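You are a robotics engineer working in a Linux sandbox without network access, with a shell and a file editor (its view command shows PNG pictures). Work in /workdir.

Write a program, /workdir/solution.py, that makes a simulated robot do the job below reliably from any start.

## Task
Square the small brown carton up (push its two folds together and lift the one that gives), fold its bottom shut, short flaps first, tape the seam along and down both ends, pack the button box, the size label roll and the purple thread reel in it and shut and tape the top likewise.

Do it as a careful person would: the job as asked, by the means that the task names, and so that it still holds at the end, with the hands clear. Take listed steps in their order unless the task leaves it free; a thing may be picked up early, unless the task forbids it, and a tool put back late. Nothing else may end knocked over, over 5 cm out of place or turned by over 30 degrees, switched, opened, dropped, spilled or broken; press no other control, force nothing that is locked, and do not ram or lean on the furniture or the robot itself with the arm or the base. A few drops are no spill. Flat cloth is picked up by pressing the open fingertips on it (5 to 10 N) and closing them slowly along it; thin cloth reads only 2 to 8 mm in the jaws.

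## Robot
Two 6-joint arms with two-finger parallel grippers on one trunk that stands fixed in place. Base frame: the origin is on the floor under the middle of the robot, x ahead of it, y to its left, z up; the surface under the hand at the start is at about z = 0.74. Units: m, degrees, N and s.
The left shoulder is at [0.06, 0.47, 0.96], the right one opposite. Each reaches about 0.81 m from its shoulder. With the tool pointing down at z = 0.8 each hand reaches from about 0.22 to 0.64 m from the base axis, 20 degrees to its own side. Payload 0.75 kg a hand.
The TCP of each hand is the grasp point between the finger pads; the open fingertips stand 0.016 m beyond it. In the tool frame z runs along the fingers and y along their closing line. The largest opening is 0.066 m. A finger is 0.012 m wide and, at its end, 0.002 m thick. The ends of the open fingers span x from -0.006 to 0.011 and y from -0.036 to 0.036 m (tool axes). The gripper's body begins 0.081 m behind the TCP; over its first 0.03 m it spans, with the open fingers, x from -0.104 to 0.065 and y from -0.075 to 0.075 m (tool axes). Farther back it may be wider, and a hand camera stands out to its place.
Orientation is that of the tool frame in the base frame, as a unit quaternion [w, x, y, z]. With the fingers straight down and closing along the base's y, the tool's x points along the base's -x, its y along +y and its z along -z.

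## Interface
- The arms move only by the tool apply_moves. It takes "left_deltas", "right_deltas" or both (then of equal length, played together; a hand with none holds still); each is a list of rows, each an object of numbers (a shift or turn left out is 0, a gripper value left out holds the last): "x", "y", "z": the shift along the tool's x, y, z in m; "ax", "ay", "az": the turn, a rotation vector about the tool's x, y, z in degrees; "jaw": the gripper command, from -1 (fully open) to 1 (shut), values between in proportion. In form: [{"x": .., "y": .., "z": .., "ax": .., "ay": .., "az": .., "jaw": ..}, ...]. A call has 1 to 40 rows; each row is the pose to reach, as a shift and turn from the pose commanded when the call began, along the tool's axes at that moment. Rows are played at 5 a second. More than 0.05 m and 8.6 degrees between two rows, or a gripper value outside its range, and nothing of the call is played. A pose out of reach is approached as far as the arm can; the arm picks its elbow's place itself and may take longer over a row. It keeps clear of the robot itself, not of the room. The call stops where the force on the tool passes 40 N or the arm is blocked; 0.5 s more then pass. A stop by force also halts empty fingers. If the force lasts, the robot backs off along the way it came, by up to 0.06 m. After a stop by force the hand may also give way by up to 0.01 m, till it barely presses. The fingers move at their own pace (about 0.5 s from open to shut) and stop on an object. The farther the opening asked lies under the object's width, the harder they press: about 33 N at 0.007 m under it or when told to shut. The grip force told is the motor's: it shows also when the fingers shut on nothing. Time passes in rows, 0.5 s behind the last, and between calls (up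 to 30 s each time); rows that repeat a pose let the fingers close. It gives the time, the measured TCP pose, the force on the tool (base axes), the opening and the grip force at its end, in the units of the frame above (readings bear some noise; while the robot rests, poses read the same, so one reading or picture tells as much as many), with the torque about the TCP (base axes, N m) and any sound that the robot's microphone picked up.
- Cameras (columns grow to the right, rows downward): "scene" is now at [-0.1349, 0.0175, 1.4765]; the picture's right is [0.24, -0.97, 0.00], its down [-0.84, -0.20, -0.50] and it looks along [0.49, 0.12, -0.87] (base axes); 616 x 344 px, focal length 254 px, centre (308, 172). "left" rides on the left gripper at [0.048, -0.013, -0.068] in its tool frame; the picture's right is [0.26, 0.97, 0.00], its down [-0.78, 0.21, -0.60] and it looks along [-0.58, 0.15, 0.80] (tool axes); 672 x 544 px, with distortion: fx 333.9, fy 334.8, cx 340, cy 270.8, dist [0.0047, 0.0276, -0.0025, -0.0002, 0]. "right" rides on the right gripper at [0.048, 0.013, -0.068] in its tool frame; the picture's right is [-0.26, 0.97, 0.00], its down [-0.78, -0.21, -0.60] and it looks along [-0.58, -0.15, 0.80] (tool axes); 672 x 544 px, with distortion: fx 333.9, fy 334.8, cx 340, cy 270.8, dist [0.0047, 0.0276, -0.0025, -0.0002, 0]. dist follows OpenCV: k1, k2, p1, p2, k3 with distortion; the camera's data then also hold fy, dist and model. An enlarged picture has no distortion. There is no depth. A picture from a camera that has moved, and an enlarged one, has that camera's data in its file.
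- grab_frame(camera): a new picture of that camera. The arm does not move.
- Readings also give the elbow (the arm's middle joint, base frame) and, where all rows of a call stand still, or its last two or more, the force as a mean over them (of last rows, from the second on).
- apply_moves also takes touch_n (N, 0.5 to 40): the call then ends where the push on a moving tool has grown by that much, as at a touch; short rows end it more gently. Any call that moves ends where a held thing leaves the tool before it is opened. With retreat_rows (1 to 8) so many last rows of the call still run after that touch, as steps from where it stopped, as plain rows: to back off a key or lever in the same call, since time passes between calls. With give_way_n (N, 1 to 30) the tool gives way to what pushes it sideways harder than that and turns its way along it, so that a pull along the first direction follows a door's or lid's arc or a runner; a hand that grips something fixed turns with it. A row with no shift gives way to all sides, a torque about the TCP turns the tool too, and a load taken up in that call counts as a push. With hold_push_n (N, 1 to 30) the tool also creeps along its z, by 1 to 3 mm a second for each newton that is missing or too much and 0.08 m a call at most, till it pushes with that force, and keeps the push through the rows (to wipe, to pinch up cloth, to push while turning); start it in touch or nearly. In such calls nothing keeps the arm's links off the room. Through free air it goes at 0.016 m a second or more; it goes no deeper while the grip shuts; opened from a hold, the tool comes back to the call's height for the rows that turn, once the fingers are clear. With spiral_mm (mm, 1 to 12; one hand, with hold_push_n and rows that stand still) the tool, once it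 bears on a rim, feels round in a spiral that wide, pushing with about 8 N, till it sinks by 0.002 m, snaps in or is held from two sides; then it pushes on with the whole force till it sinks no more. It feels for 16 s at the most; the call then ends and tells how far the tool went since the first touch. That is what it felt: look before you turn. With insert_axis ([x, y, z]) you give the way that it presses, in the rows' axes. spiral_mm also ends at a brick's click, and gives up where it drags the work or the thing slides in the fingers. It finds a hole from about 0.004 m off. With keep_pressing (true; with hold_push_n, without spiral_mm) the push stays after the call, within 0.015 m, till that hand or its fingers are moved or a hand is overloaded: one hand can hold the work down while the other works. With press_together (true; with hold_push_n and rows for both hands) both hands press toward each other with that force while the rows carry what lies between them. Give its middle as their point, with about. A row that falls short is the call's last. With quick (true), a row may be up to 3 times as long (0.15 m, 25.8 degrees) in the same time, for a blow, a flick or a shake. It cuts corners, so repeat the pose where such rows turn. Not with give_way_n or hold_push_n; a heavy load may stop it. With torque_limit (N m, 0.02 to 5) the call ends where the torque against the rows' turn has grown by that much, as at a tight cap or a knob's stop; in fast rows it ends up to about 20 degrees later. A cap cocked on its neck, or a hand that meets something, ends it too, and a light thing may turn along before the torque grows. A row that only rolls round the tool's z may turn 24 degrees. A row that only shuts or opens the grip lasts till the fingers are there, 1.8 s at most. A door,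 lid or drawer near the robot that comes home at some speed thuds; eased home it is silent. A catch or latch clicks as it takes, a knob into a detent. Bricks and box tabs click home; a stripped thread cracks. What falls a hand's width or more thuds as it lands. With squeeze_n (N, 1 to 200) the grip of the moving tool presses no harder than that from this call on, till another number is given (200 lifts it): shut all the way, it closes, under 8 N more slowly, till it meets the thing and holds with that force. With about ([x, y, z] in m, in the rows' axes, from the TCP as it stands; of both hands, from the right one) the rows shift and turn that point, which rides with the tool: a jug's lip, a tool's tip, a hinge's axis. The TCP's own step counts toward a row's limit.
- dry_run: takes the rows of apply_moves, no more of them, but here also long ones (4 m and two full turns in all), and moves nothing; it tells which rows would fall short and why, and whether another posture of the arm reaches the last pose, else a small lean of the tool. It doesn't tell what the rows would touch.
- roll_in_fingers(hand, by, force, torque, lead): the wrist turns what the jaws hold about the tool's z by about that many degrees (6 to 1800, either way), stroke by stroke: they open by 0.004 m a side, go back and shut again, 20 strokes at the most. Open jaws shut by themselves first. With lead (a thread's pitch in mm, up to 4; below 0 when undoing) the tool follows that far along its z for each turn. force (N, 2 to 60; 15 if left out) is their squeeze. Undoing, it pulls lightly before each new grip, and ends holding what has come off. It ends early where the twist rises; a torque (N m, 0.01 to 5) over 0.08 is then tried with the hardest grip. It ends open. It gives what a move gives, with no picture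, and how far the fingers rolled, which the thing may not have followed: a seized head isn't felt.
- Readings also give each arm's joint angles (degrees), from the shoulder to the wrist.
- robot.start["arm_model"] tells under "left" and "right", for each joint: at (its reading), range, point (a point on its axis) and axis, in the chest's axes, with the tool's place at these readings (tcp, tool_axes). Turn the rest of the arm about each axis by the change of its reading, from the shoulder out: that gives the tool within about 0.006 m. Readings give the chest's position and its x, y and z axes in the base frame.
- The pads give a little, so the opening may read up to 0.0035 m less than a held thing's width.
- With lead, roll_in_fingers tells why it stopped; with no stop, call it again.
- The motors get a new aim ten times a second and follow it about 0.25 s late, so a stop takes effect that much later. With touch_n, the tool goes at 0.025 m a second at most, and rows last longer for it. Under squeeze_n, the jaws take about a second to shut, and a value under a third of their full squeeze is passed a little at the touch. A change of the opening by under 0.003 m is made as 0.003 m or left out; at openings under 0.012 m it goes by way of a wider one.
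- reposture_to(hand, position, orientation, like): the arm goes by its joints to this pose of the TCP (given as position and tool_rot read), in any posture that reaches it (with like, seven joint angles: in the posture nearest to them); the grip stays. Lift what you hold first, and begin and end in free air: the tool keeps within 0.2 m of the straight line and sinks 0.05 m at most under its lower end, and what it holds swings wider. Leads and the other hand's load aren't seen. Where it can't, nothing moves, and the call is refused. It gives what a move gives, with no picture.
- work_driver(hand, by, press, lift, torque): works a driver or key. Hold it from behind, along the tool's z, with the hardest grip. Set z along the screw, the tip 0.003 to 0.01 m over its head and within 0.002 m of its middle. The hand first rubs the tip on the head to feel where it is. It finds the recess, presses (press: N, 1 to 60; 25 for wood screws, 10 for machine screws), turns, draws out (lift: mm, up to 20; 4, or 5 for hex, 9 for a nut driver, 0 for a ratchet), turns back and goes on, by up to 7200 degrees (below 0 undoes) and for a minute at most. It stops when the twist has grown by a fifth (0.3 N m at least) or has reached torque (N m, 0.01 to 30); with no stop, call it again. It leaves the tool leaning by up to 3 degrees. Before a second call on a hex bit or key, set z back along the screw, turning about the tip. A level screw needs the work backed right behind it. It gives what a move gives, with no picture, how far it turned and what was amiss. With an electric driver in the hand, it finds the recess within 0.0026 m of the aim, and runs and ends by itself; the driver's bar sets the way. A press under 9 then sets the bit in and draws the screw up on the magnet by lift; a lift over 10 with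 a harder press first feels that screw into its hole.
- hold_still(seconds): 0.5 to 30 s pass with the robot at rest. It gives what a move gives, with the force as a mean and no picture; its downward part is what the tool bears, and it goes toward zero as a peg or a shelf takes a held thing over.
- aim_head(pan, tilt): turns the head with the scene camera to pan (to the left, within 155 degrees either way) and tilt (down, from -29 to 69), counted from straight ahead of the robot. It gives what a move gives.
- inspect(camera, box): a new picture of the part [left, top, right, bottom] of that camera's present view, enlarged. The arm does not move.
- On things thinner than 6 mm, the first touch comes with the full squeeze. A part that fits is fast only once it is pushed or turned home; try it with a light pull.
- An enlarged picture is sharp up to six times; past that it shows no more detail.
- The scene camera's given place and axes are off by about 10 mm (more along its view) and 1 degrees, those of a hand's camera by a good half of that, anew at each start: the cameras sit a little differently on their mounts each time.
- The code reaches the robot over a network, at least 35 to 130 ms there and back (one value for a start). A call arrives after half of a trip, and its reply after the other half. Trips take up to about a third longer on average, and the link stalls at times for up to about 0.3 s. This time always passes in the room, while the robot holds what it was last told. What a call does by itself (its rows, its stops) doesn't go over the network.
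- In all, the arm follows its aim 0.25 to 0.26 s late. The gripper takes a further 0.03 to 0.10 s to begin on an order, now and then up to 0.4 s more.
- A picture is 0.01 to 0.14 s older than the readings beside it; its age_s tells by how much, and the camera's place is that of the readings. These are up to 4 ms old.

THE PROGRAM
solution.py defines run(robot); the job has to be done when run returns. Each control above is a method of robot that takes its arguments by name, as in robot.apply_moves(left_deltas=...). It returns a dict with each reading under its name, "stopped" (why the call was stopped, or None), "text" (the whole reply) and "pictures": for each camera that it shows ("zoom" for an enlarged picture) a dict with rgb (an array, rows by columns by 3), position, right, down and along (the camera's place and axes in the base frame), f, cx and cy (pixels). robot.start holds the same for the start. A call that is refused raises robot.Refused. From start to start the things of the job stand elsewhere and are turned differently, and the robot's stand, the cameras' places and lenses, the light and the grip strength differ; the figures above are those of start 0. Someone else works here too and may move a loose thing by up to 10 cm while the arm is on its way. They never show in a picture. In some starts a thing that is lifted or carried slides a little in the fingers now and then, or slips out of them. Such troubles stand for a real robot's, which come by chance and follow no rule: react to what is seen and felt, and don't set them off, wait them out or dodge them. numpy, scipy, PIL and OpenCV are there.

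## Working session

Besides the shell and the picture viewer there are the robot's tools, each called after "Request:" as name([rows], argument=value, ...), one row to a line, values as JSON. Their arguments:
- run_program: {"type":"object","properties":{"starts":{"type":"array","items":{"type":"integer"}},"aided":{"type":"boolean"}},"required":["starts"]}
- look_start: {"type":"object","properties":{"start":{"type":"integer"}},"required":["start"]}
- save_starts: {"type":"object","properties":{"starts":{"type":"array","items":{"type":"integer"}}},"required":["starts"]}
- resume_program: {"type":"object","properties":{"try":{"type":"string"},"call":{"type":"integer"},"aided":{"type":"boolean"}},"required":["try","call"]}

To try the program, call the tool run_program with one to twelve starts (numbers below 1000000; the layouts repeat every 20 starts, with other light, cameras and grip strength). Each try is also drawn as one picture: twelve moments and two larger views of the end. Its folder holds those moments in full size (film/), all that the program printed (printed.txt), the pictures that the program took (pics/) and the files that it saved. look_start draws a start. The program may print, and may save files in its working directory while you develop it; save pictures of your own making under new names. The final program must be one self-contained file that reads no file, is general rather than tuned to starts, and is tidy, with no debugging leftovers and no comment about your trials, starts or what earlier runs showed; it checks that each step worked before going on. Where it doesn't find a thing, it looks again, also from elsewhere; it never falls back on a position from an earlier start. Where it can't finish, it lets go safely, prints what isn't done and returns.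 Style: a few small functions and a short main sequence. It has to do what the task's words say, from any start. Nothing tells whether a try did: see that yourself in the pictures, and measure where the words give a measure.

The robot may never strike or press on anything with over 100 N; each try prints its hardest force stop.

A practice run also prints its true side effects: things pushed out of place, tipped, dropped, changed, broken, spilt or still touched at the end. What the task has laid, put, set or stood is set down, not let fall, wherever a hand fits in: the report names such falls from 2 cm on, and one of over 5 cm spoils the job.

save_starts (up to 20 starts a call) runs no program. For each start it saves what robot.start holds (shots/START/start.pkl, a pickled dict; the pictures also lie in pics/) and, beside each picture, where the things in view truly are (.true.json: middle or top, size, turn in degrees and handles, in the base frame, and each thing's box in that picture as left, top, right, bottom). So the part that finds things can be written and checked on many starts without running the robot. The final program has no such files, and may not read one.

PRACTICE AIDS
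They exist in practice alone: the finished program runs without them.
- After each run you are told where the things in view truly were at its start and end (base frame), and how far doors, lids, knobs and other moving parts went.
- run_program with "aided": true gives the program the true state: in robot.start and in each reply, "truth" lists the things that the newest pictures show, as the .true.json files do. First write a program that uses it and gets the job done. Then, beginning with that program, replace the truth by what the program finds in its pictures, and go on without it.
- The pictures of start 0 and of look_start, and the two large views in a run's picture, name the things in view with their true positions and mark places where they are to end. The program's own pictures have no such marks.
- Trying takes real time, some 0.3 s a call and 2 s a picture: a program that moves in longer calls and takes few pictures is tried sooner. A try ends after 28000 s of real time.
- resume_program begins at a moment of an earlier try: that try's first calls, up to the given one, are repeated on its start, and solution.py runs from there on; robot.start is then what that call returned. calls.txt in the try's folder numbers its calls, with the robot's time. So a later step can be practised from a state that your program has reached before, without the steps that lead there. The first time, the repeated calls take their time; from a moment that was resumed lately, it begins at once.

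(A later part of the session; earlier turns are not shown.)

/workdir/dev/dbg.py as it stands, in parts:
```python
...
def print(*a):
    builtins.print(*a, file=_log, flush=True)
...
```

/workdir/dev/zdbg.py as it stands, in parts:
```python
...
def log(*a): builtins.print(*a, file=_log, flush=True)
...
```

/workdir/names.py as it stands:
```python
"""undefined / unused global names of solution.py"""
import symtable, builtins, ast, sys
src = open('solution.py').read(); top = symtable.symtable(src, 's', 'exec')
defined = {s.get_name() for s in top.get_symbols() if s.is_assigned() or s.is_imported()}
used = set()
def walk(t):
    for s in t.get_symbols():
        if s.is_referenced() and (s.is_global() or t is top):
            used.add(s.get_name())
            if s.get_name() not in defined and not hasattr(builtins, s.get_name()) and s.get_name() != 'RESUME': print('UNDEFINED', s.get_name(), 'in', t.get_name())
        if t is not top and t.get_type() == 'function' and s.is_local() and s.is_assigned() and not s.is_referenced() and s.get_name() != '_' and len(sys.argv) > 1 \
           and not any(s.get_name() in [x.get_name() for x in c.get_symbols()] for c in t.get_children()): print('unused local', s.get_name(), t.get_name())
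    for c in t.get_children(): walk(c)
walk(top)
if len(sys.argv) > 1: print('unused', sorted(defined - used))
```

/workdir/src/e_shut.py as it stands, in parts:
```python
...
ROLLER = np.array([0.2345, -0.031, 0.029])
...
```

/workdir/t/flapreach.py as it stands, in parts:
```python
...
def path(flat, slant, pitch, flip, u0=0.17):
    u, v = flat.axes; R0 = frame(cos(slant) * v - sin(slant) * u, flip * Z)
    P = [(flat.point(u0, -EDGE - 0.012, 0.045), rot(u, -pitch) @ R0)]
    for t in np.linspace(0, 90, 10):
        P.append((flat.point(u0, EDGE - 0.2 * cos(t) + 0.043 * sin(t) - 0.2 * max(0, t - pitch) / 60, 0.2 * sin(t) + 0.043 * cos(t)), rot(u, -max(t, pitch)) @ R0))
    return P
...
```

```bash
cd /workdir && cat > t/passes.py <<'E'
import sys,glob,re,os
rows=[]
for pre in sys.argv[1:]:
  for run in sorted(glob.glob('/workdir/runs/%s*'%pre)):
    if not os.path.exists(run+'/trace.txt'): continue
    T=[l for l in open(run+'/trace.txt') if ' ROLLER at' not in l]
    L=open(run+'/log.txt').read()
    ran=re.findall(r'GRIP \w+ (-?\d+) (-?\d+)\n(?:(?!    GRIP).*\n)*?    TAPE ran (\w+)\n(?:(?!    GRIP).*\n)*    GRIP.*\n((?:(?!    GRIP|==).*\n)*)',L)
    passes=[];cur=None
    for l in T:
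        if 'hold_shut' in l.split()[2] and (cur is None or cur): cur=[];passes.append(cur)
        if l.split()[2].startswith('roll') and cur is not None: cur.append(l)
    passes=[p for p in passes if p]
    for k,p in enumerate(passes):
        def tr(l):
            m=re.search(r'est\((.*?)\) true\((.*?)\)',l); 
            return m and (list(map(int,m[1].split())),list(map(int,m[2].split())))
        def hd(l): return ''.join(w[0] for w in l.split('HEARD ')[1].strip().split(', ')) if 'HEARD' in l else '-'
        top=[l for l in p if 'tape_top' in l]; far=[l for l in p if 'tape_far' in l]
        s='%s %d far[%s]'%(os.path.basename(run).replace('start',''),k,' '.join(hd(l) for l in far[1:]))
        if tr(far[-2]): s+=' y%d z%d'%tuple(tr(far[-2])[1][1:])
        s+=' top['+' '.join(hd(l) for l in top)+'] y '+' '.join('%d/%d'%(tr(l)[0][1],tr(l)[1][1]) for l in top if tr(l))
        if k<len(ran): s+=' grip %s %s %s'%(ran[k][0],ran[k][1],'ok' if ran[k][2]=='True' and 'shows False' not in ran[k][3] else 'FAIL')
        print(s)
E
python3 t/passes.py 107 099 098 097
```

```text
107_202 0 far[- - r r r -] y2 z-13 top[r rrr r rr] y 7/-2 5/-4 2/-10 1/-13 grip 2 -14 ok
107_202 1 far[rsr sr - r r -] y-1 z-8 top[r rrr r rr] y 5/-4 8/-6 10/-6 8/-9 grip 5 -14 ok
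107_204 0 far[r - - r r r] y-1 z-4 top[- rrr - rr] y 7/-6 11/-5 13/-8 9/-12 grip -1 -16 ok
107_204 1 far[r - - r r r] y1 z-3 top[r rr r rr] y 8/-5 13/-5 17/-3 12/-7 grip -0 -15 ok
107_206 0 far[- - - r r r] y4 z-24 top[- s - -] y 9/20 6/19 5/22 10/15 grip 14 -5 FAIL
107_206 1 far[- - - r r -] y13 z-21 top[- s - -] y 18/30 14/26 13/21 16/8 grip 13 -2 FAIL
107_206 2 far[- - - r r -] y0 z-22 top[sr rrr r rr] y 3/10 1/9 -2/3 8/5 grip 13 -5 FAIL
107_206 3 far[- - - r r -] y6 z-25 top[- s - rr] y 11/21 8/17 7/17 17/12 grip 15 -2 FAIL
107_206 4 far[- - - r r -] y12 z-20 top[- s - rr] y 15/27 16/28 13/22 18/8 grip 13 -2 FAIL
107_206 5 far[- - - r r r] y-4 z-21 top[r rrr r rr] y 3/8 0/4 -4/-2 4/0 grip 12 -1 ok
107_206 6 far[r - r sr r r] y7 z-21 top[r rrr r rr] y 12/14 4/6 6/5 13/6 grip 13 -2 ok
107_226 0 far[- - - r - rs - - - - r r -] y2 z-10 top[r rrr r rr] y 3/6 4/4 2/4 4/5 grip 11 -10 ok
107_226 1 far[r - - rsr r rr] y-1 z-23 top[r rrr r rr] y 6/-1 3/-7 5/-7 12/-9 grip 9 -14 ok
099_107 0 far[r - - r r r] y6 z-2 top[r rrr r rr] y -1/7 8/11 6/7 5/4 grip -1 -10 ok
099_107 1 far[r r - - r r] y-3 z3 top[- rrr r rr] y -2/-7 7/-5 10/-2 6/-7 grip -3 -15 ok
099_111 0 far[- - - - r s - - - - r r -] y12 z-12 top[- rrr r rr] y 4/16 -1/11 -3/6 4/10 grip 13 -9 ok
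099_111 1 far[r - - sr r -] y2 z-16 top[r rrr r rr] y 6/11 2/6 3/6 6/4 grip 12 -6 ok
099_112 0 far[- - - r r -] y-1 z-16 top[r rr - rr] y 10/0 11/0 7/-6 11/-10 grip 8 -15 ok
099_112 1 far[r - - sr rr -] y2 z-16 top[r rr r rr] y 11/1 13/-1 14/-2 15/-8 grip 10 -15 ok
099_114 0 far[- r - r r r] y3 z-9 top[r rr - rr] y 5/5 5/4 3/1 -1/-7 grip 5 -5 ok
099_114 1 far[rsr sr - r r r] y4 z-7 top[r rr r rr] y 5/2 6/2 7/0 3/-4 grip 4 -5 ok
099_115 0 far[- - - r r r] y2 z-15 top[r rrr r rr] y 8/2 3/-1 -1/-6 -1/-8 grip 13 -13 ok
099_115 1 far[r - - sr r r] y5 z-15 top[r rr r rr] y 11/7 4/0 5/1 11/1 grip 12 -10 ok
099_117 0 far[- - - r r rr] y1 z-19 top[r rr - rrr] y 10/6 7/4 2/-3 11/1 grip 15 -2 ok
099_117 1 far[r r - sr r rr] y5 z-21 top[r rrr r rr] y 16/7 5/2 5/-3 13/-3 grip 18 -2 ok
099_132 0 far[- - - r r r] y1 z-15 top[r rrr r rr] y 8/7 10/6 6/3 6/0 grip 11 -7 ok
099_132 1 far[r - - sr r r] y2 z-15 top[r rrr r rr] y 13/7 8/2 8/3 12/-4 grip 12 -3 ok
099_133 0 far[- - - r r rr] y-1 z-20 top[r rrr - rrr] y 10/1 7/-1 1/-6 7/-9 grip 1 -10 ok
099_133 1 far[r r - sr r r] y5 z-17 top[r rr r rr] y 13/9 8/5 10/3 12/-1
099_134 0 far[r - - r r r] y2 z-6 top[r rr r rr] y 3/4 8/7 5/7 5/2 grip 2 -7 ok
099_134 1 far[r - - r r r] y2 z-7 top[r rr r rr] y 3/3 7/6 10/5 7/-3 grip 1 -6 ok
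097_26 0 far[- - - r r r] y-1 z-16 top[r rrr r rr] y 6/7 5/5 3/3 4/-2 grip 8 -4 ok
097_26 1 far[r - - sr r r] y1 z-14 top[r rrr r rr] y 8/8 4/3 5/3 9/-1 grip 8 -6 ok
097_29 0 far[r - - r r r] y1 z-4 top[- rrr r rr] y -2/0 6/3 8/4 7/2 grip -1 -16 ok
097_29 1 far[r - - r r -] y-1 z-4 top[- rrr - rr] y -5/-4 2/-3 4/-1 4/-3 grip -1 -15 ok
097_30 0 far[- - r r r -] y1 z-11 top[r rrr r rr] y -5/-4 -1/-5 -1/-9 -2/-11 grip 6 -12 ok
097_30 1 far[r r - sr r r] y3 z-17 top[r rrr r rr] y 2/-7 -1/-5 5/-7 6/-12 grip 7 -13 ok
097_43 0 far[r - - r r r] y0 z-6 top[r rrr - rr] y 4/-4 9/-3 7/-8 3/-12 grip 3 -13 ok
097_43 1 far[rsr sr - r r r] y3 z-5 top[r rrr - rr] y 6/0 8/0 11/1 8/0 grip 3 -14 ok
097_48 0 far[- - - r r r] y5 z-15 top[r rrr r rr] y 11/14 6/10 1/2 5/1 grip 11 -6 ok
097_48 1 far[r - - sr r r] y3 z-15 top[r rrr r rr] y 12/8 8/5 11/9 17/6 grip 14 -8 ok
097_54 0 far[- - r r r r] y2 z-11 top[- srr r rr] y 7/16 6/12 3/8 4/-1 grip 6 -4 FAIL
097_54 1 far[- - - - - - - - - - - - - - - - - - - -] y23 z-22 top[] y  grip 4 -4 FAIL
097_54 2 far[- - - r r -] y1 z-13 top[r rr r rr] y 0/8 3/8 -1/1 -1/-2 grip 5 -5 ok
097_54 3 far[r - sr r r -] y8 z-13 top[- rrr r rr] y 8/14 7/11 9/8 7/6 grip 4 -6 ok
097_55 0 far[- - - r r r] y3 z-14 top[r rrr r rr] y 6/4 8/4 2/-3 5/-3 grip 12 -13 ok
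097_55 1 far[r - - sr r r] y3 z-14 top[r rr r rr] y 9/7 5/3 6/1 7/-1 grip 8 -13 ok
097_56 0 far[- - - r r r] y7 z-20 top[r rrr r rr] y 4/13 -1/9 -4/3 0/-5 grip 15 -4 ok
097_56 1 far[r r - sr rr -] y9 z-19 top[r rrr r rr] y 7/9 -1/2 1/2 8/0 grip 15 -3 ok
097_58 0 far[- - - r r r] y11 z-15 top[- srr - rr] y 3/15 2/13 1/11 1/3 grip 6 -3 FAIL
097_58 1 far[- r - r r r] y9 z-11 top[r rr r rr] y 10/14 10/14 8/10 7/4 grip 7 -6 ok
097_58 2 far[r - - sr r r] y9 z-17 top[r rr r rr] y 6/10 2/5 4/5 5/0 grip 6 -10 ok
097_59 0 far[- r - r r r] y-3 z-8 top[r rrr - rr] y 6/-2 7/-1 4/-3 3/-10 grip 6 -14 ok
097_59 1 far[r - sr r r r] y-2 z-10 top[r rr r rr] y 5/-2 8/-2 8/-2 7/-9 grip 5 -14 ok
097_72 0 far[- - - - r s - - - - r r r] y5 z-16 top[r rrr r rr] y 8/8 8/9 3/1 5/0 grip 11 -3 ok
097_72 1 far[r - - sr r r] y4 z-17 top[r rrr r rr] y 11/5 9/6 10/5 16/3 grip 11 -2 ok
```

```bash
cd /workdir && ls && cat build.sh && wc -l src/*.py && cat src/e_shut.py
```

```text
build.sh
dev
fake.py
fake2.py
final_106.py
fk.sh
fn.sh
hd.sh
heard.py
lg.sh
lib.py
ls.sh
mk.sh
mont.py
names.py
ortho.py
pics
runs
shots
sl.sh
solution.py
src
start0
t
tp.sh
tr.sh
trial.sh
trs.sh
zs.sh
#!/bin/bash
# ./build.sh dev/xN.py [run:step]  -> solution.py with the debug layer;  ./build.sh -> final
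cd /workdir; cat src/*.py > solution.py
[ -z "$1" ] && { python3 names.py all; exit; }
cat dev/zdbg.py $1 >> solution.py; python3 names.py
if [ -n "$2" ]; then d=$(ls -d runs/${2%%:*}* | head -1); l=$(grep "^${2##*:} " $d/ck.txt | tail -1); set -- $l; echo "RESUME = ($1, '$3')" >> solution.py; echo "resume $(basename $d) call $2"; fi
  397 src/a_arm.py
  372 src/b_see.py
  150 src/c_cal.py
  275 src/d_square.py
  337 src/e_shut.py
  152 src/f_goods.py
   34 src/z_main.py
 1717 total


# ---------------------------------------------------------------- folding

def bending_path(hinge, inward, upright, lean, fold):
    """The hand first leans over with the pinched flap, then opens and presses it on with the outer fingertip."""
    axis = np.cross(Z, inward)
    # fold, lean, jaw and how far below the flap the hand aims
    keys = [(0, 0, 0, 0.002), (lean, lean, 0, 0.01), (lean + 4, lean, 0.008, 0.01), (lean + 17, lean - 6, 0.04, 0.009), (fold, 0, 0.04, 0.005)]
    stages = np.vstack([np.linspace(a, b, count + 1)[1:] for a, b, count in zip(keys, keys[1:], (11, 1, 4, 10))])
    return [(hinge + rot(axis, a) @ (0.043 * Z - 0.0015 * inward) - load * Z + rot(axis, b) @ inward * jaw / 2, rot(axis, b) @ upright, jaw)
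            for a, b, jaw, load in stages]


def bend_flap(rig, hinge, inward, lean, fold):
    arm = rig.right
    upright = max((frame(-Z, k * inward) for k in (1, -1)), key=lambda R: arm.margin(bending_path(hinge, inward, R, 25, fold)))
    path = max((bending_path(hinge, inward, upright, lean - less, fold) for less in (0, 3, 6, 9)), key=lambda way: min(0, arm.margin(way)))
    rig.travel({arm: (hinge + 0.1 * Z, upright, 0.045)})
    arm.move(hinge + 0.043 * Z, step=0.012)
    rig.settle(arm)
    arm.grip(SHUT)
    arm.follow(path, step=0.01, turn=6)


def crease(rig, hinge, inward):
    """Straddles the wall and its bent flap and squeezes them together; tells whether the flap stayed under the finger."""
    arm, astride = rig.right, hinge + 0.011 * inward
    arm.move(astride + 0.045 * Z, jaw=OPEN)
    rig.settle(arm)
    arm.move(astride - 0.027 * Z, step=0.008)
    arm.move(astride - 0.034 * Z, jaw=0.052, step=0.002)
    rig.settle(arm)
    arm.grip(0.03)
    creased = arm.reading('width') < 0.038
    rig.wait(30 if creased else 0.5)
    arm.grip(0.05 if creased else OPEN)
    arm.shift(0.07 * Z, step=0.004)
    return creased


def fold_short_flap(rig, side):
    """Bends a short flap in and creases it against its wall; tells whether it stays down."""
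    arm, box = rig.right, see_box(rig)
    hinge, inward = box.wall(side, 0)
    hinge = hinge + 0.015 * box.axes[1]
    bend_flap(rig, hinge, inward, 58, 115)
    arm.shift(0.06 * Z, step=0.008)
    creased = any(crease(rig, hinge - back * inward, inward) for back in (0, 0.005, 0.009))
    rig.carton = box.with_flap('short_flaps', side, 90 if creased else 60)
    rig.park(arm, clear=box.rim + FLAP + 0.03)
    return creased


def fold_short_flaps(rig):
    set_in_place(rig)
    for side in (-1, 1):
        if not any(fold_short_flap(rig, side) for _ in range(3)):
            raise Failed('a short flap would not stay folded')


def fold_long_flap(rig, arm, first):
    """Lays the shut fingers' underside on the edge of the long flap on the arm's side and leads that edge down."""
    box, load = rig.carton, 0.028 if arm is rig.left else 0.015
    hinge, inward = box.wall(0, arm.side)

    def pose(fold, below):
        R = aim(box.yaw + 33 - 90 * arm.side, np.interp(fold, [35, 85], [10, 45]))
        return hinge + FLAP * (cos(fold) * Z + sin(fold) * inward) - R @ [0.0105, 0, -0.017] - below * Z, R, SHUT

    rig.travel({arm: pose(first, -0.04 - FLAP * (1 - cos(first)))})
    arm.move(*pose(first, -0.01), step=0.01)
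    rig.settle(arm)
    arm.follow([pose(first + 2, 0.004), pose(first + 8, 0.6 * load)], step=0.004)
    arm.follow([pose(fold, load) for fold in np.linspace(first + 16, 90, 12)], step=0.004)
    rig.wait(20)
    arm.follow([pose(80, 0), pose(55, -0.01), pose(55, -0.05)], step=0.006)
    rig.carton = box.with_flap('long_flaps', arm.side, 55)
    rig.park(arm, clear=0)


def fold_long_flaps(rig):
    set_in_place(rig)
    for _ in range(6):
        standing = [(arm, fold) for arm, fold in zip((rig.right, rig.left), see_box(rig, 'long_flaps').long_flaps) if fold < 34]
        if not standing:
            return
        arm, fold = standing[0]
        fold_long_flap(rig, arm, max(0, fold))
    raise Failed('the long flaps did not stay folded')


# ---------------------------------------------------------------- taping

# the gun lies on its side: x from the handle toward the roller, z along the roller
GUN_GRIP = np.array([0.0583, 0, 0.0107]), frame(sin(40) * X - cos(40) * Z, -Y)
ROLLER = np.array([0.2345, -0.031, 0.029])
GUN_TAPE = [np.vstack([cylinder(0.0125, (0.005, 0.053), *ROLLER[:2]), cuboid((0.1717,), (0.053,), (0.005, 0.053))]),
            cylinder(0.0505, (0.005, 0.053), 0.128, 0.028)]
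GUN_HULL = np.vstack([*GUN_TAPE, cuboid((-0.06,), (-0.011, 0.011), (0.011, 0.047))])


def in_hand(points, grip):
    """Points of the gun in the tool's frame."""
    return (points - grip[0]) @ grip[1]


def gun_pose(box, grip, along, above_rim, pitch, across=0.0, skew=0.0):
    """The hand's pose that puts the gun's roller at a place on the seam's line, with the gun pitched down."""
    u, v = heading(box.yaw + skew), heading(box.yaw + skew + 90)
    nose = cos(pitch) * u - sin(pitch) * Z
    R = np.column_stack([nose, np.cross(-v, nose), -v]) @ grip[1]
    return box.point(along, across, above_rim) - R @ in_hand(ROLLER, grip), R


def gun_aloft(rig):
    """The pose by way of which the gun is carried to the carton and back."""
    y = min(rig.gun.middle[1], rig.carton.middle[1] - 0.38)
    return gun_pose(Box(np.array([0.45, y, TABLE]), SEAM_YAW), GUN_GRIP, 0, 0.05, 65)


def gun_lying(rig, gun, grip=GUN_GRIP):
    """The hand's way from above down to the lying gun, rolled a little where the wrist would be at its limit."""
    p = gun.point(*grip[0])
    ways = [[(p + up * Z, rot(Z, gun.yaw) @ rot(X, roll) @ rot(Y, -raised) @ GUN_GRIP[1]) for up, raised in ((0.075, 10), (0.045, 4), (0, 0))]
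            for roll in (0, 4, -4)]
    return max(ways, key=lambda way: min(0, rig.right.margin(way)))


def see_grip(rig):
    """Notes how the gun sits in the hand, seen against the bare table beside the carton; tells whether it is fit to work with."""
    def grip(k):
        return GUN_GRIP[0] + k[0] * X, rot(Y, k[1]) @ GUN_GRIP[1]

    def solids(k):
        return [p + in_hand(points, grip(k)) @ R.T for points in GUN_TAPE]

    arm, (p, R) = rig.right, gun_pose(rig.carton, GUN_GRIP, 0.12, 0.87 - rig.carton.rim, 85, across=-0.17)
    height = max(arm.p[2], gun_aloft(rig)[0][2])
    arm.follow([(at_height(arm.p, height),), (at_height(p, height), R), (p,)])
    view, (p, R) = rig.look(arm.where(in_hand(ROLLER, GUN_GRIP)) + 0.03 * Z, 0.25), arm.measured()
    votes = view.votes(view.card | view.masks['red'])
    fits = [climb(lambda k: view.support(solids(k), votes), [0, turn], [0.004, 1.5]) for turn in (-3, -12, 6)]
    slid, turned = max(fits, key=lambda k: view.support(solids(k), votes))
    rig.grip = grip((slid, turned))
    return abs(slid) < 0.02 and -24 < turned < 6


def take_gun(rig):
    """Picks the gun up and sees how it sits; tells whether it is fit to work with."""
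    arm, (above, near, lying) = rig.right, gun_lying(rig, rig.gun)
    rig.travel({arm: (*above, OPEN)})
    arm.move(*near, step=0.012)
    rig.settle(arm)
    if has_moved(rig, rig.gun) or not arm.move(*lying, step=0.005):
        raise Dropped('the tape gun is not where it was')
    rig.gun_home = rig.gun_home or replace(rig.gun)
    arm.take(0.016)
    arm.hull = np.vstack([HAND_HULL, in_hand(GUN_HULL, GUN_GRIP)])
    arm.follow([near, above], step=0.01)
    rig.travel({arm: gun_aloft(rig)})
    return see_grip(rig)


def put_gun_back(rig):
    see_grip(rig)
    arm, (above, near, lying) = rig.right, gun_lying(rig, rig.gun_home, rig.grip)
    arm.move(*gun_aloft(rig))
    rig.travel({arm: above})
    rig.settle(arm)
    arm.follow([near, lying], step=0.005)
    arm.grip(OPEN)
    arm.follow([near, above], step=0.015)
    rig.park(arm, clear=0)


def handle_grasps(gun):
    """Poses on the handle from above, in the frame of the gun's place on the table."""
    along, up = ((0.035, 0.014), (0.035, 0.03), (0.015, 0.01), (0.012, 0.142))[gun.posture]
    return [(np.array([along + 0.0005 * lean, 0, up]), frame(sin(lean) * X - cos(lean) * Z, flip * Y))
            for flip, lean in product((1, -1), (0, 20, 40, -15))]


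def sliding_paths(gun, home):
    """The ways to slide the gun home, or at least half way."""
    turn = wrap(home.yaw - gun.yaw)
    stages = [replace(gun, middle=gun.point(0.09) + k * (home.point(0.09) - gun.point(0.09)) - 0.09 * heading(gun.yaw + k * turn),
                      yaw=gun.yaw + k * turn) for k in np.linspace(0, 1, 13)]
    return [[(stage.point(*p), rot(Z, stage.yaw) @ R) for stage in stages[:count]] for p, R in handle_grasps(gun) for count in (13, 7)]


def righting_paths(gun):
    """The ways to tip the gun from its edge on to its plate, or from another posture on to its edge."""
    # the handle's shift, the roll about it and the nose's rise
    stages = [[((0, -0.02, 0.006), 55, 0)], [((0, 0.01, 0.05), 45, 0), ((0, 0.04, 0.062), 77, 11)],
              [((-0.04, 0, -0.036), 0, 30), ((-0.06, 0, -0.1), 0, 66)]][gun.posture - 1]
    return [[(gun.point(*p + shift), rot(Z, gun.yaw) @ rot(Y, -rise) @ rot(X, roll) @ R) for shift, roll, rise in [(0, 0, 0)] + stages]
            for p, R in handle_grasps(gun)]


def tidy_gun(rig):
    """Finds the gun; if it has fallen, slides it back to where it was first found and lays it right."""
    arm, gun, home = rig.right, rig.gun, rig.gun_home
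    for _ in range(8):
        locate(rig, gun)
        astray = home and max(norm(gun.point(0.09) - home.point(0.09)) / 0.025, abs(wrap(gun.yaw - home.yaw)) / 12) > 1 + gun.posture
        if not astray and not gun.posture:
            return
        path = max(sliding_paths(gun, home) if astray else righting_paths(gun), key=lambda way: min(5, arm.margin(way)) + len(way) / 3)
        rig.travel({arm: (path[0][0] + 0.09 * Z, path[0][1], OPEN)})
        rig.settle(arm)
        arm.lower(path[0][0])
        arm.grip(SHUT)
        if arm.reading('width') > 0.012:
            arm.follow([(p + 0.004 * Z, R) for p, R in path] + path[-1:], step=0.012, turn=4)
            gun.middle, gun.yaw = (home.middle, home.yaw) if astray else (gun.middle, gun.yaw)
        arm.grip(OPEN)
        arm.shift(-0.06 * arm.R[:, 2], step=0.012)
        rig.park(arm)
    if gun.posture:
        raise Failed('the tape gun could not be laid right')


def hold_down(rig, along, across, above, R, jaw):
    """Brings the left fingertips in from the side and presses; tells whether the top is shut under them."""
    arm, box = rig.left, rig.carton
    rig.travel({arm: (box.point(along, 0.11, 0.07), R, jaw)})
    arm.move(box.point(along, 0.075, above))
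    rig.settle(arm, within=0.003)
    arm.move(box.point(along, across, above), step=0.012)
    arm.move(box.point(along, across, -0.029), step=0.004)
    miss = arm.where() - box.point(along, across)
    return miss[2] < 0.02 and abs(miss @ box.axes[1]) < 0.016


def hold_shut(rig):
    """Presses the long flaps down with the open left hand, one finger on each."""
    for across in (-0.003, 0.004, -0.01):
        box = see_box(rig, 'long_flaps')
        if hold_down(rig, -0.05, across, 0.07, aim(box.yaw - 28, 52), OPEN):
            rig.carton = replace(box, long_flaps=(90, 90))
            return True
        let_up(rig)
    return False


def let_up(rig):
    arm = rig.left
    arm.move(at_height(arm.p, max(arm.where()[2], rig.carton.rim) + 0.022), step=0.005)
    arm.follow([(arm.p + 0.09 * rig.carton.axes[1] + up * Z,) for up in (0, 0.04)])


def roll(rig, *places, step=0.004):
    """Leads the gun's roller through places on the seam's line; gives where it ends up: along, across and above it."""
    box = replace(rig.carton, middle=rig.carton.point(0, rig.aside))
    rig.right.follow([gun_pose(box, rig.grip, *place) for place in places], step=step, turn=2.5)
    return (rig.right.where(in_hand(ROLLER, rig.grip)) - box.point(0)) @ rot(Z, box.yaw)


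def tape_far_end(rig):
    """Rolls up the far wall, harder each time, till the tape is heard to come off the roll, and over the edge."""
    for load in (0.023, 0.027, 0.031):
        square = 0.006, see_box(rig).angle - 91.5
        roll(rig, (0.135, 0.05, 90, -0.15), (0.135, 0.05, 101), (0.13, -0.055, 101, *square), step=0.015)
        rig.settle(rig.right, point=in_hand(ROLLER, rig.grip))
        rig.heard, pressed = '', 0.088
        for above in (-0.055, -0.049, -0.045, -0.03, -0.008):
            pressed = max(0.088, roll(rig, (pressed, above, 101, *square))[0]) - load
        if rig.heard.count('rip') > 1 and rig.heard.endswith('rip'):
            roll(rig, (0.084, 0.01, 97), (0.084, 0.029, 97), (0.072, 0.029, 97))
            return True
        roll(rig, (0.135, -0.008, 97), (0.135, 0.05, 97), (0.135, 0.05, 90, -0.17), step=0.012)
    return False


def tape_top(rig):
    """Rolls along the seam; half way, the left hand changes over from before the roller to behind it."""
    rig.heard = ''
    _, drift, height = roll(rig, (0.072, -0.002, 97, -0.005))
    across, pressed = -0.002 - 0.8 * drift, height - 0.016
    roll(rig, (0.068, pressed, 97, across), (-0.005, pressed, 97, across))
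    let_up(rig)
    roll(rig, (-0.02, pressed, 80, across))
    hold_down(rig, 0.05, 0.01, 0.025, aim(rig.carton.yaw - 65, 26), SHUT)
    roll(rig, (-0.1, pressed, 85, across), (-0.115, 0.005, 85, 0.006))
    return 'snap' not in rig.heard


def tape_near_end(rig):
    """Turns the gun round the edge, rolls down the near wall, harder till the tape is heard, and pulls away till it parts."""
    slant, pressed, load = (39, 0.011), -0.078, 0.024
    lag = roll(rig, (-0.122, 0.008, 70, 0.011), (-0.132, 0.008, *slant))[0] + 0.132
    roll(rig, *[(-0.132 - max(0, lag), above, *slant) for above in (0.008, -0.018)])
    rig.heard = ''
    for above in (-0.017, -0.018, -0.021, -0.028, -0.037, -0.048):
        pressed = min(-0.08, roll(rig, (pressed, above, *slant))[0]) + load
        load = min(0.031, load + 0.003 * ('rip' not in rig.heard))
    roll(rig, (-0.135, -0.048, 45), (-0.15, 0, 60), (-0.15, 0.06, 65), step=0.008)


def tape_seam(rig, aside):
    """Holds the flaps down and lays one strip; tells whether the tape was heard to run all the way."""
    rig.aside = aside
    if not hold_shut(rig):
        return False
    ran = tape_far_end(rig) and tape_top(rig)
    if ran:
        tape_near_end(rig)
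    else:
        rig.right.shift(0.08 * Z, step=0.008)
    let_up(rig)
    rig.park(rig.left, clear=0)
    return ran


def tape_shows(rig):
    """Whether the tape is seen to lie all along the seam and down the near wall."""
    box = see_box(rig)
    view, across = rig.look(box.point(0, 0, -0.03), 0.22), (-0.01, 0.01)
    patches = [cuboid((along, along + 0.02), across, (0,)) for along in np.arange(-0.08, 0.07, 0.02)]
    patches += [cuboid((-LENGTH / 2 - BOARD,), across, (-depth, -depth - 0.012)) for depth in (0.008, 0.02)]
    return min(view.share([np.array([box.point(*corner) for corner in patch])], view.tape) for patch in patches) > 0.6


def tape(rig):
    """Tapes the seam, anew and a little to one side where the strip falls short."""
    sides = cycle((0, 0.008, -0.007))
    for _ in range(8):
        tidy_gun(rig)
        bring_back(rig)
        ran = False
        with rig.attempt():
            ran = take_gun(rig) and tape_seam(rig, next(sides))
            put_gun_back(rig)
        if ran and tape_shows(rig):
            return
    raise Failed('the tape would not hold')
```

```bash
cd /workdir && cat t/passes.py && python3 t/passes.py 107 099 098 097 | cut -c1-220
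```

```text
import sys,glob,re,os
rows=[]
for pre in sys.argv[1:]:
  for run in sorted(glob.glob('/workdir/runs/%s*'%pre)):
    if not os.path.exists(run+'/trace.txt'): continue
    T=[l for l in open(run+'/trace.txt') if ' ROLLER at' not in l]
    L=open(run+'/log.txt').read()
    ran=re.findall(r'GRIP \w+ (-?\d+) (-?\d+)\n(?:(?!    GRIP).*\n)*?    TAPE ran (\w+)\n(?:(?!    GRIP).*\n)*    GRIP.*\n((?:(?!    GRIP|==).*\n)*)',L)
    passes=[];cur=None
    for l in T:
        if 'hold_shut' in l.split()[2] and (cur is None or cur): cur=[];passes.append(cur)
        if l.split()[2].startswith('roll') and cur is not None: cur.append(l)
    passes=[p for p in passes if p]
    for k,p in enumerate(passes):
        def tr(l):
            m=re.search(r'est\((.*?)\) true\((.*?)\)',l); 
            return m and (list(map(int,m[1].split())),list(map(int,m[2].split())))
        def hd(l): return ''.join(w[0] for w in l.split('HEARD ')[1].strip().split(', ')) if 'HEARD' in l else '-'
        top=[l for l in p if 'tape_top' in l]; far=[l for l in p if 'tape_far' in l]
        s='%s %d far[%s]'%(os.path.basename(run).replace('start',''),k,' '.join(hd(l) for l in far[1:]))
        if tr(far[-2]): s+=' y%d z%d'%tuple(tr(far[-2])[1][1:])
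        s+=' top['+' '.join(hd(l) for l in top)+'] y '+' '.join('%d/%d'%(tr(l)[0][1],tr(l)[1][1]) for l in top if tr(l))
        if k<len(ran): s+=' grip %s %s %s'%(ran[k][0],ran[k][1],'ok' if ran[k][2]=='True' and 'shows False' not in ran[k][3] else 'FAIL')
        print(s)
107_202 0 far[- - r r r -] y2 z-13 top[r rrr r rr] y 7/-2 5/-4 2/-10 1/-13 grip 2 -14 ok
107_202 1 far[rsr sr - r r -] y-1 z-8 top[r rrr r rr] y 5/-4 8/-6 10/-6 8/-9 grip 5 -14 ok
107_204 0 far[r - - r r r] y-1 z-4 top[- rrr - rr] y 7/-6 11/-5 13/-8 9/-12 grip -1 -16 ok
107_204 1 far[r - - r r r] y1 z-3 top[r rr r rr] y 8/-5 13/-5 17/-3 12/-7 grip -0 -15 ok
107_206 0 far[- - - r r r] y4 z-24 top[- s - -] y 9/20 6/19 5/22 10/15 grip 14 -5 FAIL
107_206 1 far[- - - r r -] y13 z-21 top[- s - -] y 18/30 14/26 13/21 16/8 grip 13 -2 FAIL
107_206 2 far[- - - r r -] y0 z-22 top[sr rrr r rr] y 3/10 1/9 -2/3 8/5 grip 13 -5 FAIL
107_206 3 far[- - - r r -] y6 z-25 top[- s - rr] y 11/21 8/17 7/17 17/12 grip 15 -2 FAIL
107_206 4 far[- - - r r -] y12 z-20 top[- s - rr] y 15/27 16/28 13/22 18/8 grip 13 -2 FAIL
107_206 5 far[- - - r r r] y-4 z-21 top[r rrr r rr] y 3/8 0/4 -4/-2 4/0 grip 12 -1 ok
107_206 6 far[r - r sr r r] y7 z-21 top[r rrr r rr] y 12/14 4/6 6/5 13/6 grip 13 -2 ok
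107_226 0 far[- - - r - rs - - - - r r -] y2 z-10 top[r rrr r rr] y 3/6 4/4 2/4 4/5 grip 11 -10 ok
107_226 1 far[r - - rsr r rr] y-1 z-23 top[r rrr r rr] y 6/-1 3/-7 5/-7 12/-9 grip 9 -14 ok
099_107 0 far[r - - r r r] y6 z-2 top[r rrr r rr] y -1/7 8/11 6/7 5/4 grip -1 -10 ok
099_107 1 far[r r - - r r] y-3 z3 top[- rrr r rr] y -2/-7 7/-5 10/-2 6/-7 grip -3 -15 ok
099_111 0 far[- - - - r s - - - - r r -] y12 z-12 top[- rrr r rr] y 4/16 -1/11 -3/6 4/10 grip 13 -9 ok
099_111 1 far[r - - sr r -] y2 z-16 top[r rrr r rr] y 6/11 2/6 3/6 6/4 grip 12 -6 ok
099_112 0 far[- - - r r -] y-1 z-16 top[r rr - rr] y 10/0 11/0 7/-6 11/-10 grip 8 -15 ok
099_112 1 far[r - - sr rr -] y2 z-16 top[r rr r rr] y 11/1 13/-1 14/-2 15/-8 grip 10 -15 ok
099_114 0 far[- r - r r r] y3 z-9 top[r rr - rr] y 5/5 5/4 3/1 -1/-7 grip 5 -5 ok
099_114 1 far[rsr sr - r r r] y4 z-7 top[r rr r rr] y 5/2 6/2 7/0 3/-4 grip 4 -5 ok
099_115 0 far[- - - r r r] y2 z-15 top[r rrr r rr] y 8/2 3/-1 -1/-6 -1/-8 grip 13 -13 ok
099_115 1 far[r - - sr r r] y5 z-15 top[r rr r rr] y 11/7 4/0 5/1 11/1 grip 12 -10 ok
099_117 0 far[- - - r r rr] y1 z-19 top[r rr - rrr] y 10/6 7/4 2/-3 11/1 grip 15 -2 ok
099_117 1 far[r r - sr r rr] y5 z-21 top[r rrr r rr] y 16/7 5/2 5/-3 13/-3 grip 18 -2 ok
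099_132 0 far[- - - r r r] y1 z-15 top[r rrr r rr] y 8/7 10/6 6/3 6/0 grip 11 -7 ok
099_132 1 far[r - - sr r r] y2 z-15 top[r rrr r rr] y 13/7 8/2 8/3 12/-4 grip 12 -3 ok
099_133 0 far[- - - r r rr] y-1 z-20 top[r rrr - rrr] y 10/1 7/-1 1/-6 7/-9 grip 1 -10 ok
099_133 1 far[r r - sr r r] y5 z-17 top[r rr r rr] y 13/9 8/5 10/3 12/-1
099_134 0 far[r - - r r r] y2 z-6 top[r rr r rr] y 3/4 8/7 5/7 5/2 grip 2 -7 ok
099_134 1 far[r - - r r r] y2 z-7 top[r rr r rr] y 3/3 7/6 10/5 7/-3 grip 1 -6 ok
097_26 0 far[- - - r r r] y-1 z-16 top[r rrr r rr] y 6/7 5/5 3/3 4/-2 grip 8 -4 ok
097_26 1 far[r - - sr r r] y1 z-14 top[r rrr r rr] y 8/8 4/3 5/3 9/-1 grip 8 -6 ok
097_29 0 far[r - - r r r] y1 z-4 top[- rrr r rr] y -2/0 6/3 8/4 7/2 grip -1 -16 ok
097_29 1 far[r - - r r -] y-1 z-4 top[- rrr - rr] y -5/-4 2/-3 4/-1 4/-3 grip -1 -15 ok
097_30 0 far[- - r r r -] y1 z-11 top[r rrr r rr] y -5/-4 -1/-5 -1/-9 -2/-11 grip 6 -12 ok
097_30 1 far[r r - sr r r] y3 z-17 top[r rrr r rr] y 2/-7 -1/-5 5/-7 6/-12 grip 7 -13 ok
097_43 0 far[r - - r r r] y0 z-6 top[r rrr - rr] y 4/-4 9/-3 7/-8 3/-12 grip 3 -13 ok
097_43 1 far[rsr sr - r r r] y3 z-5 top[r rrr - rr] y 6/0 8/0 11/1 8/0 grip 3 -14 ok
097_48 0 far[- - - r r r] y5 z-15 top[r rrr r rr] y 11/14 6/10 1/2 5/1 grip 11 -6 ok
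097_48 1 far[r - - sr r r] y3 z-15 top[r rrr r rr] y 12/8 8/5 11/9 17/6 grip 14 -8 ok
097_54 0 far[- - r r r r] y2 z-11 top[- srr r rr] y 7/16 6/12 3/8 4/-1 grip 6 -4 FAIL
097_54 1 far[- - - - - - - - - - - - - - - - - - - -] y23 z-22 top[] y  grip 4 -4 FAIL
097_54 2 far[- - - r r -] y1 z-13 top[r rr r rr] y 0/8 3/8 -1/1 -1/-2 grip 5 -5 ok
097_54 3 far[r - sr r r -] y8 z-13 top[- rrr r rr] y 8/14 7/11 9/8 7/6 grip 4 -6 ok
097_55 0 far[- - - r r r] y3 z-14 top[r rrr r rr] y 6/4 8/4 2/-3 5/-3 grip 12 -13 ok
097_55 1 far[r - - sr r r] y3 z-14 top[r rr r rr] y 9/7 5/3 6/1 7/-1 grip 8 -13 ok
097_56 0 far[- - - r r r] y7 z-20 top[r rrr r rr] y 4/13 -1/9 -4/3 0/-5 grip 15 -4 ok
097_56 1 far[r r - sr rr -] y9 z-19 top[r rrr r rr] y 7/9 -1/2 1/2 8/0 grip 15 -3 ok
097_58 0 far[- - - r r r] y11 z-15 top[- srr - rr] y 3/15 2/13 1/11 1/3 grip 6 -3 FAIL
097_58 1 far[- r - r r r] y9 z-11 top[r rr r rr] y 10/14 10/14 8/10 7/4 grip 7 -6 ok
097_58 2 far[r - - sr r r] y9 z-17 top[r rr r rr] y 6/10 2/5 4/5 5/0 grip 6 -10 ok
097_59 0 far[- r - r r r] y-3 z-8 top[r rrr - rr] y 6/-2 7/-1 4/-3 3/-10 grip 6 -14 ok
097_59 1 far[r - sr r r r] y-2 z-10 top[r rr r rr] y 5/-2 8/-2 8/-2 7/-9 grip 5 -14 ok
097_72 0 far[- - - - r s - - - - r r r] y5 z-16 top[r rrr r rr] y 8/8 8/9 3/1 5/0 grip 11 -3 ok
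097_72 1 far[r - - sr r r] y4 z-17 top[r rrr r rr] y 11/5 9/6 10/5 16/3 grip 11 -2 ok
```

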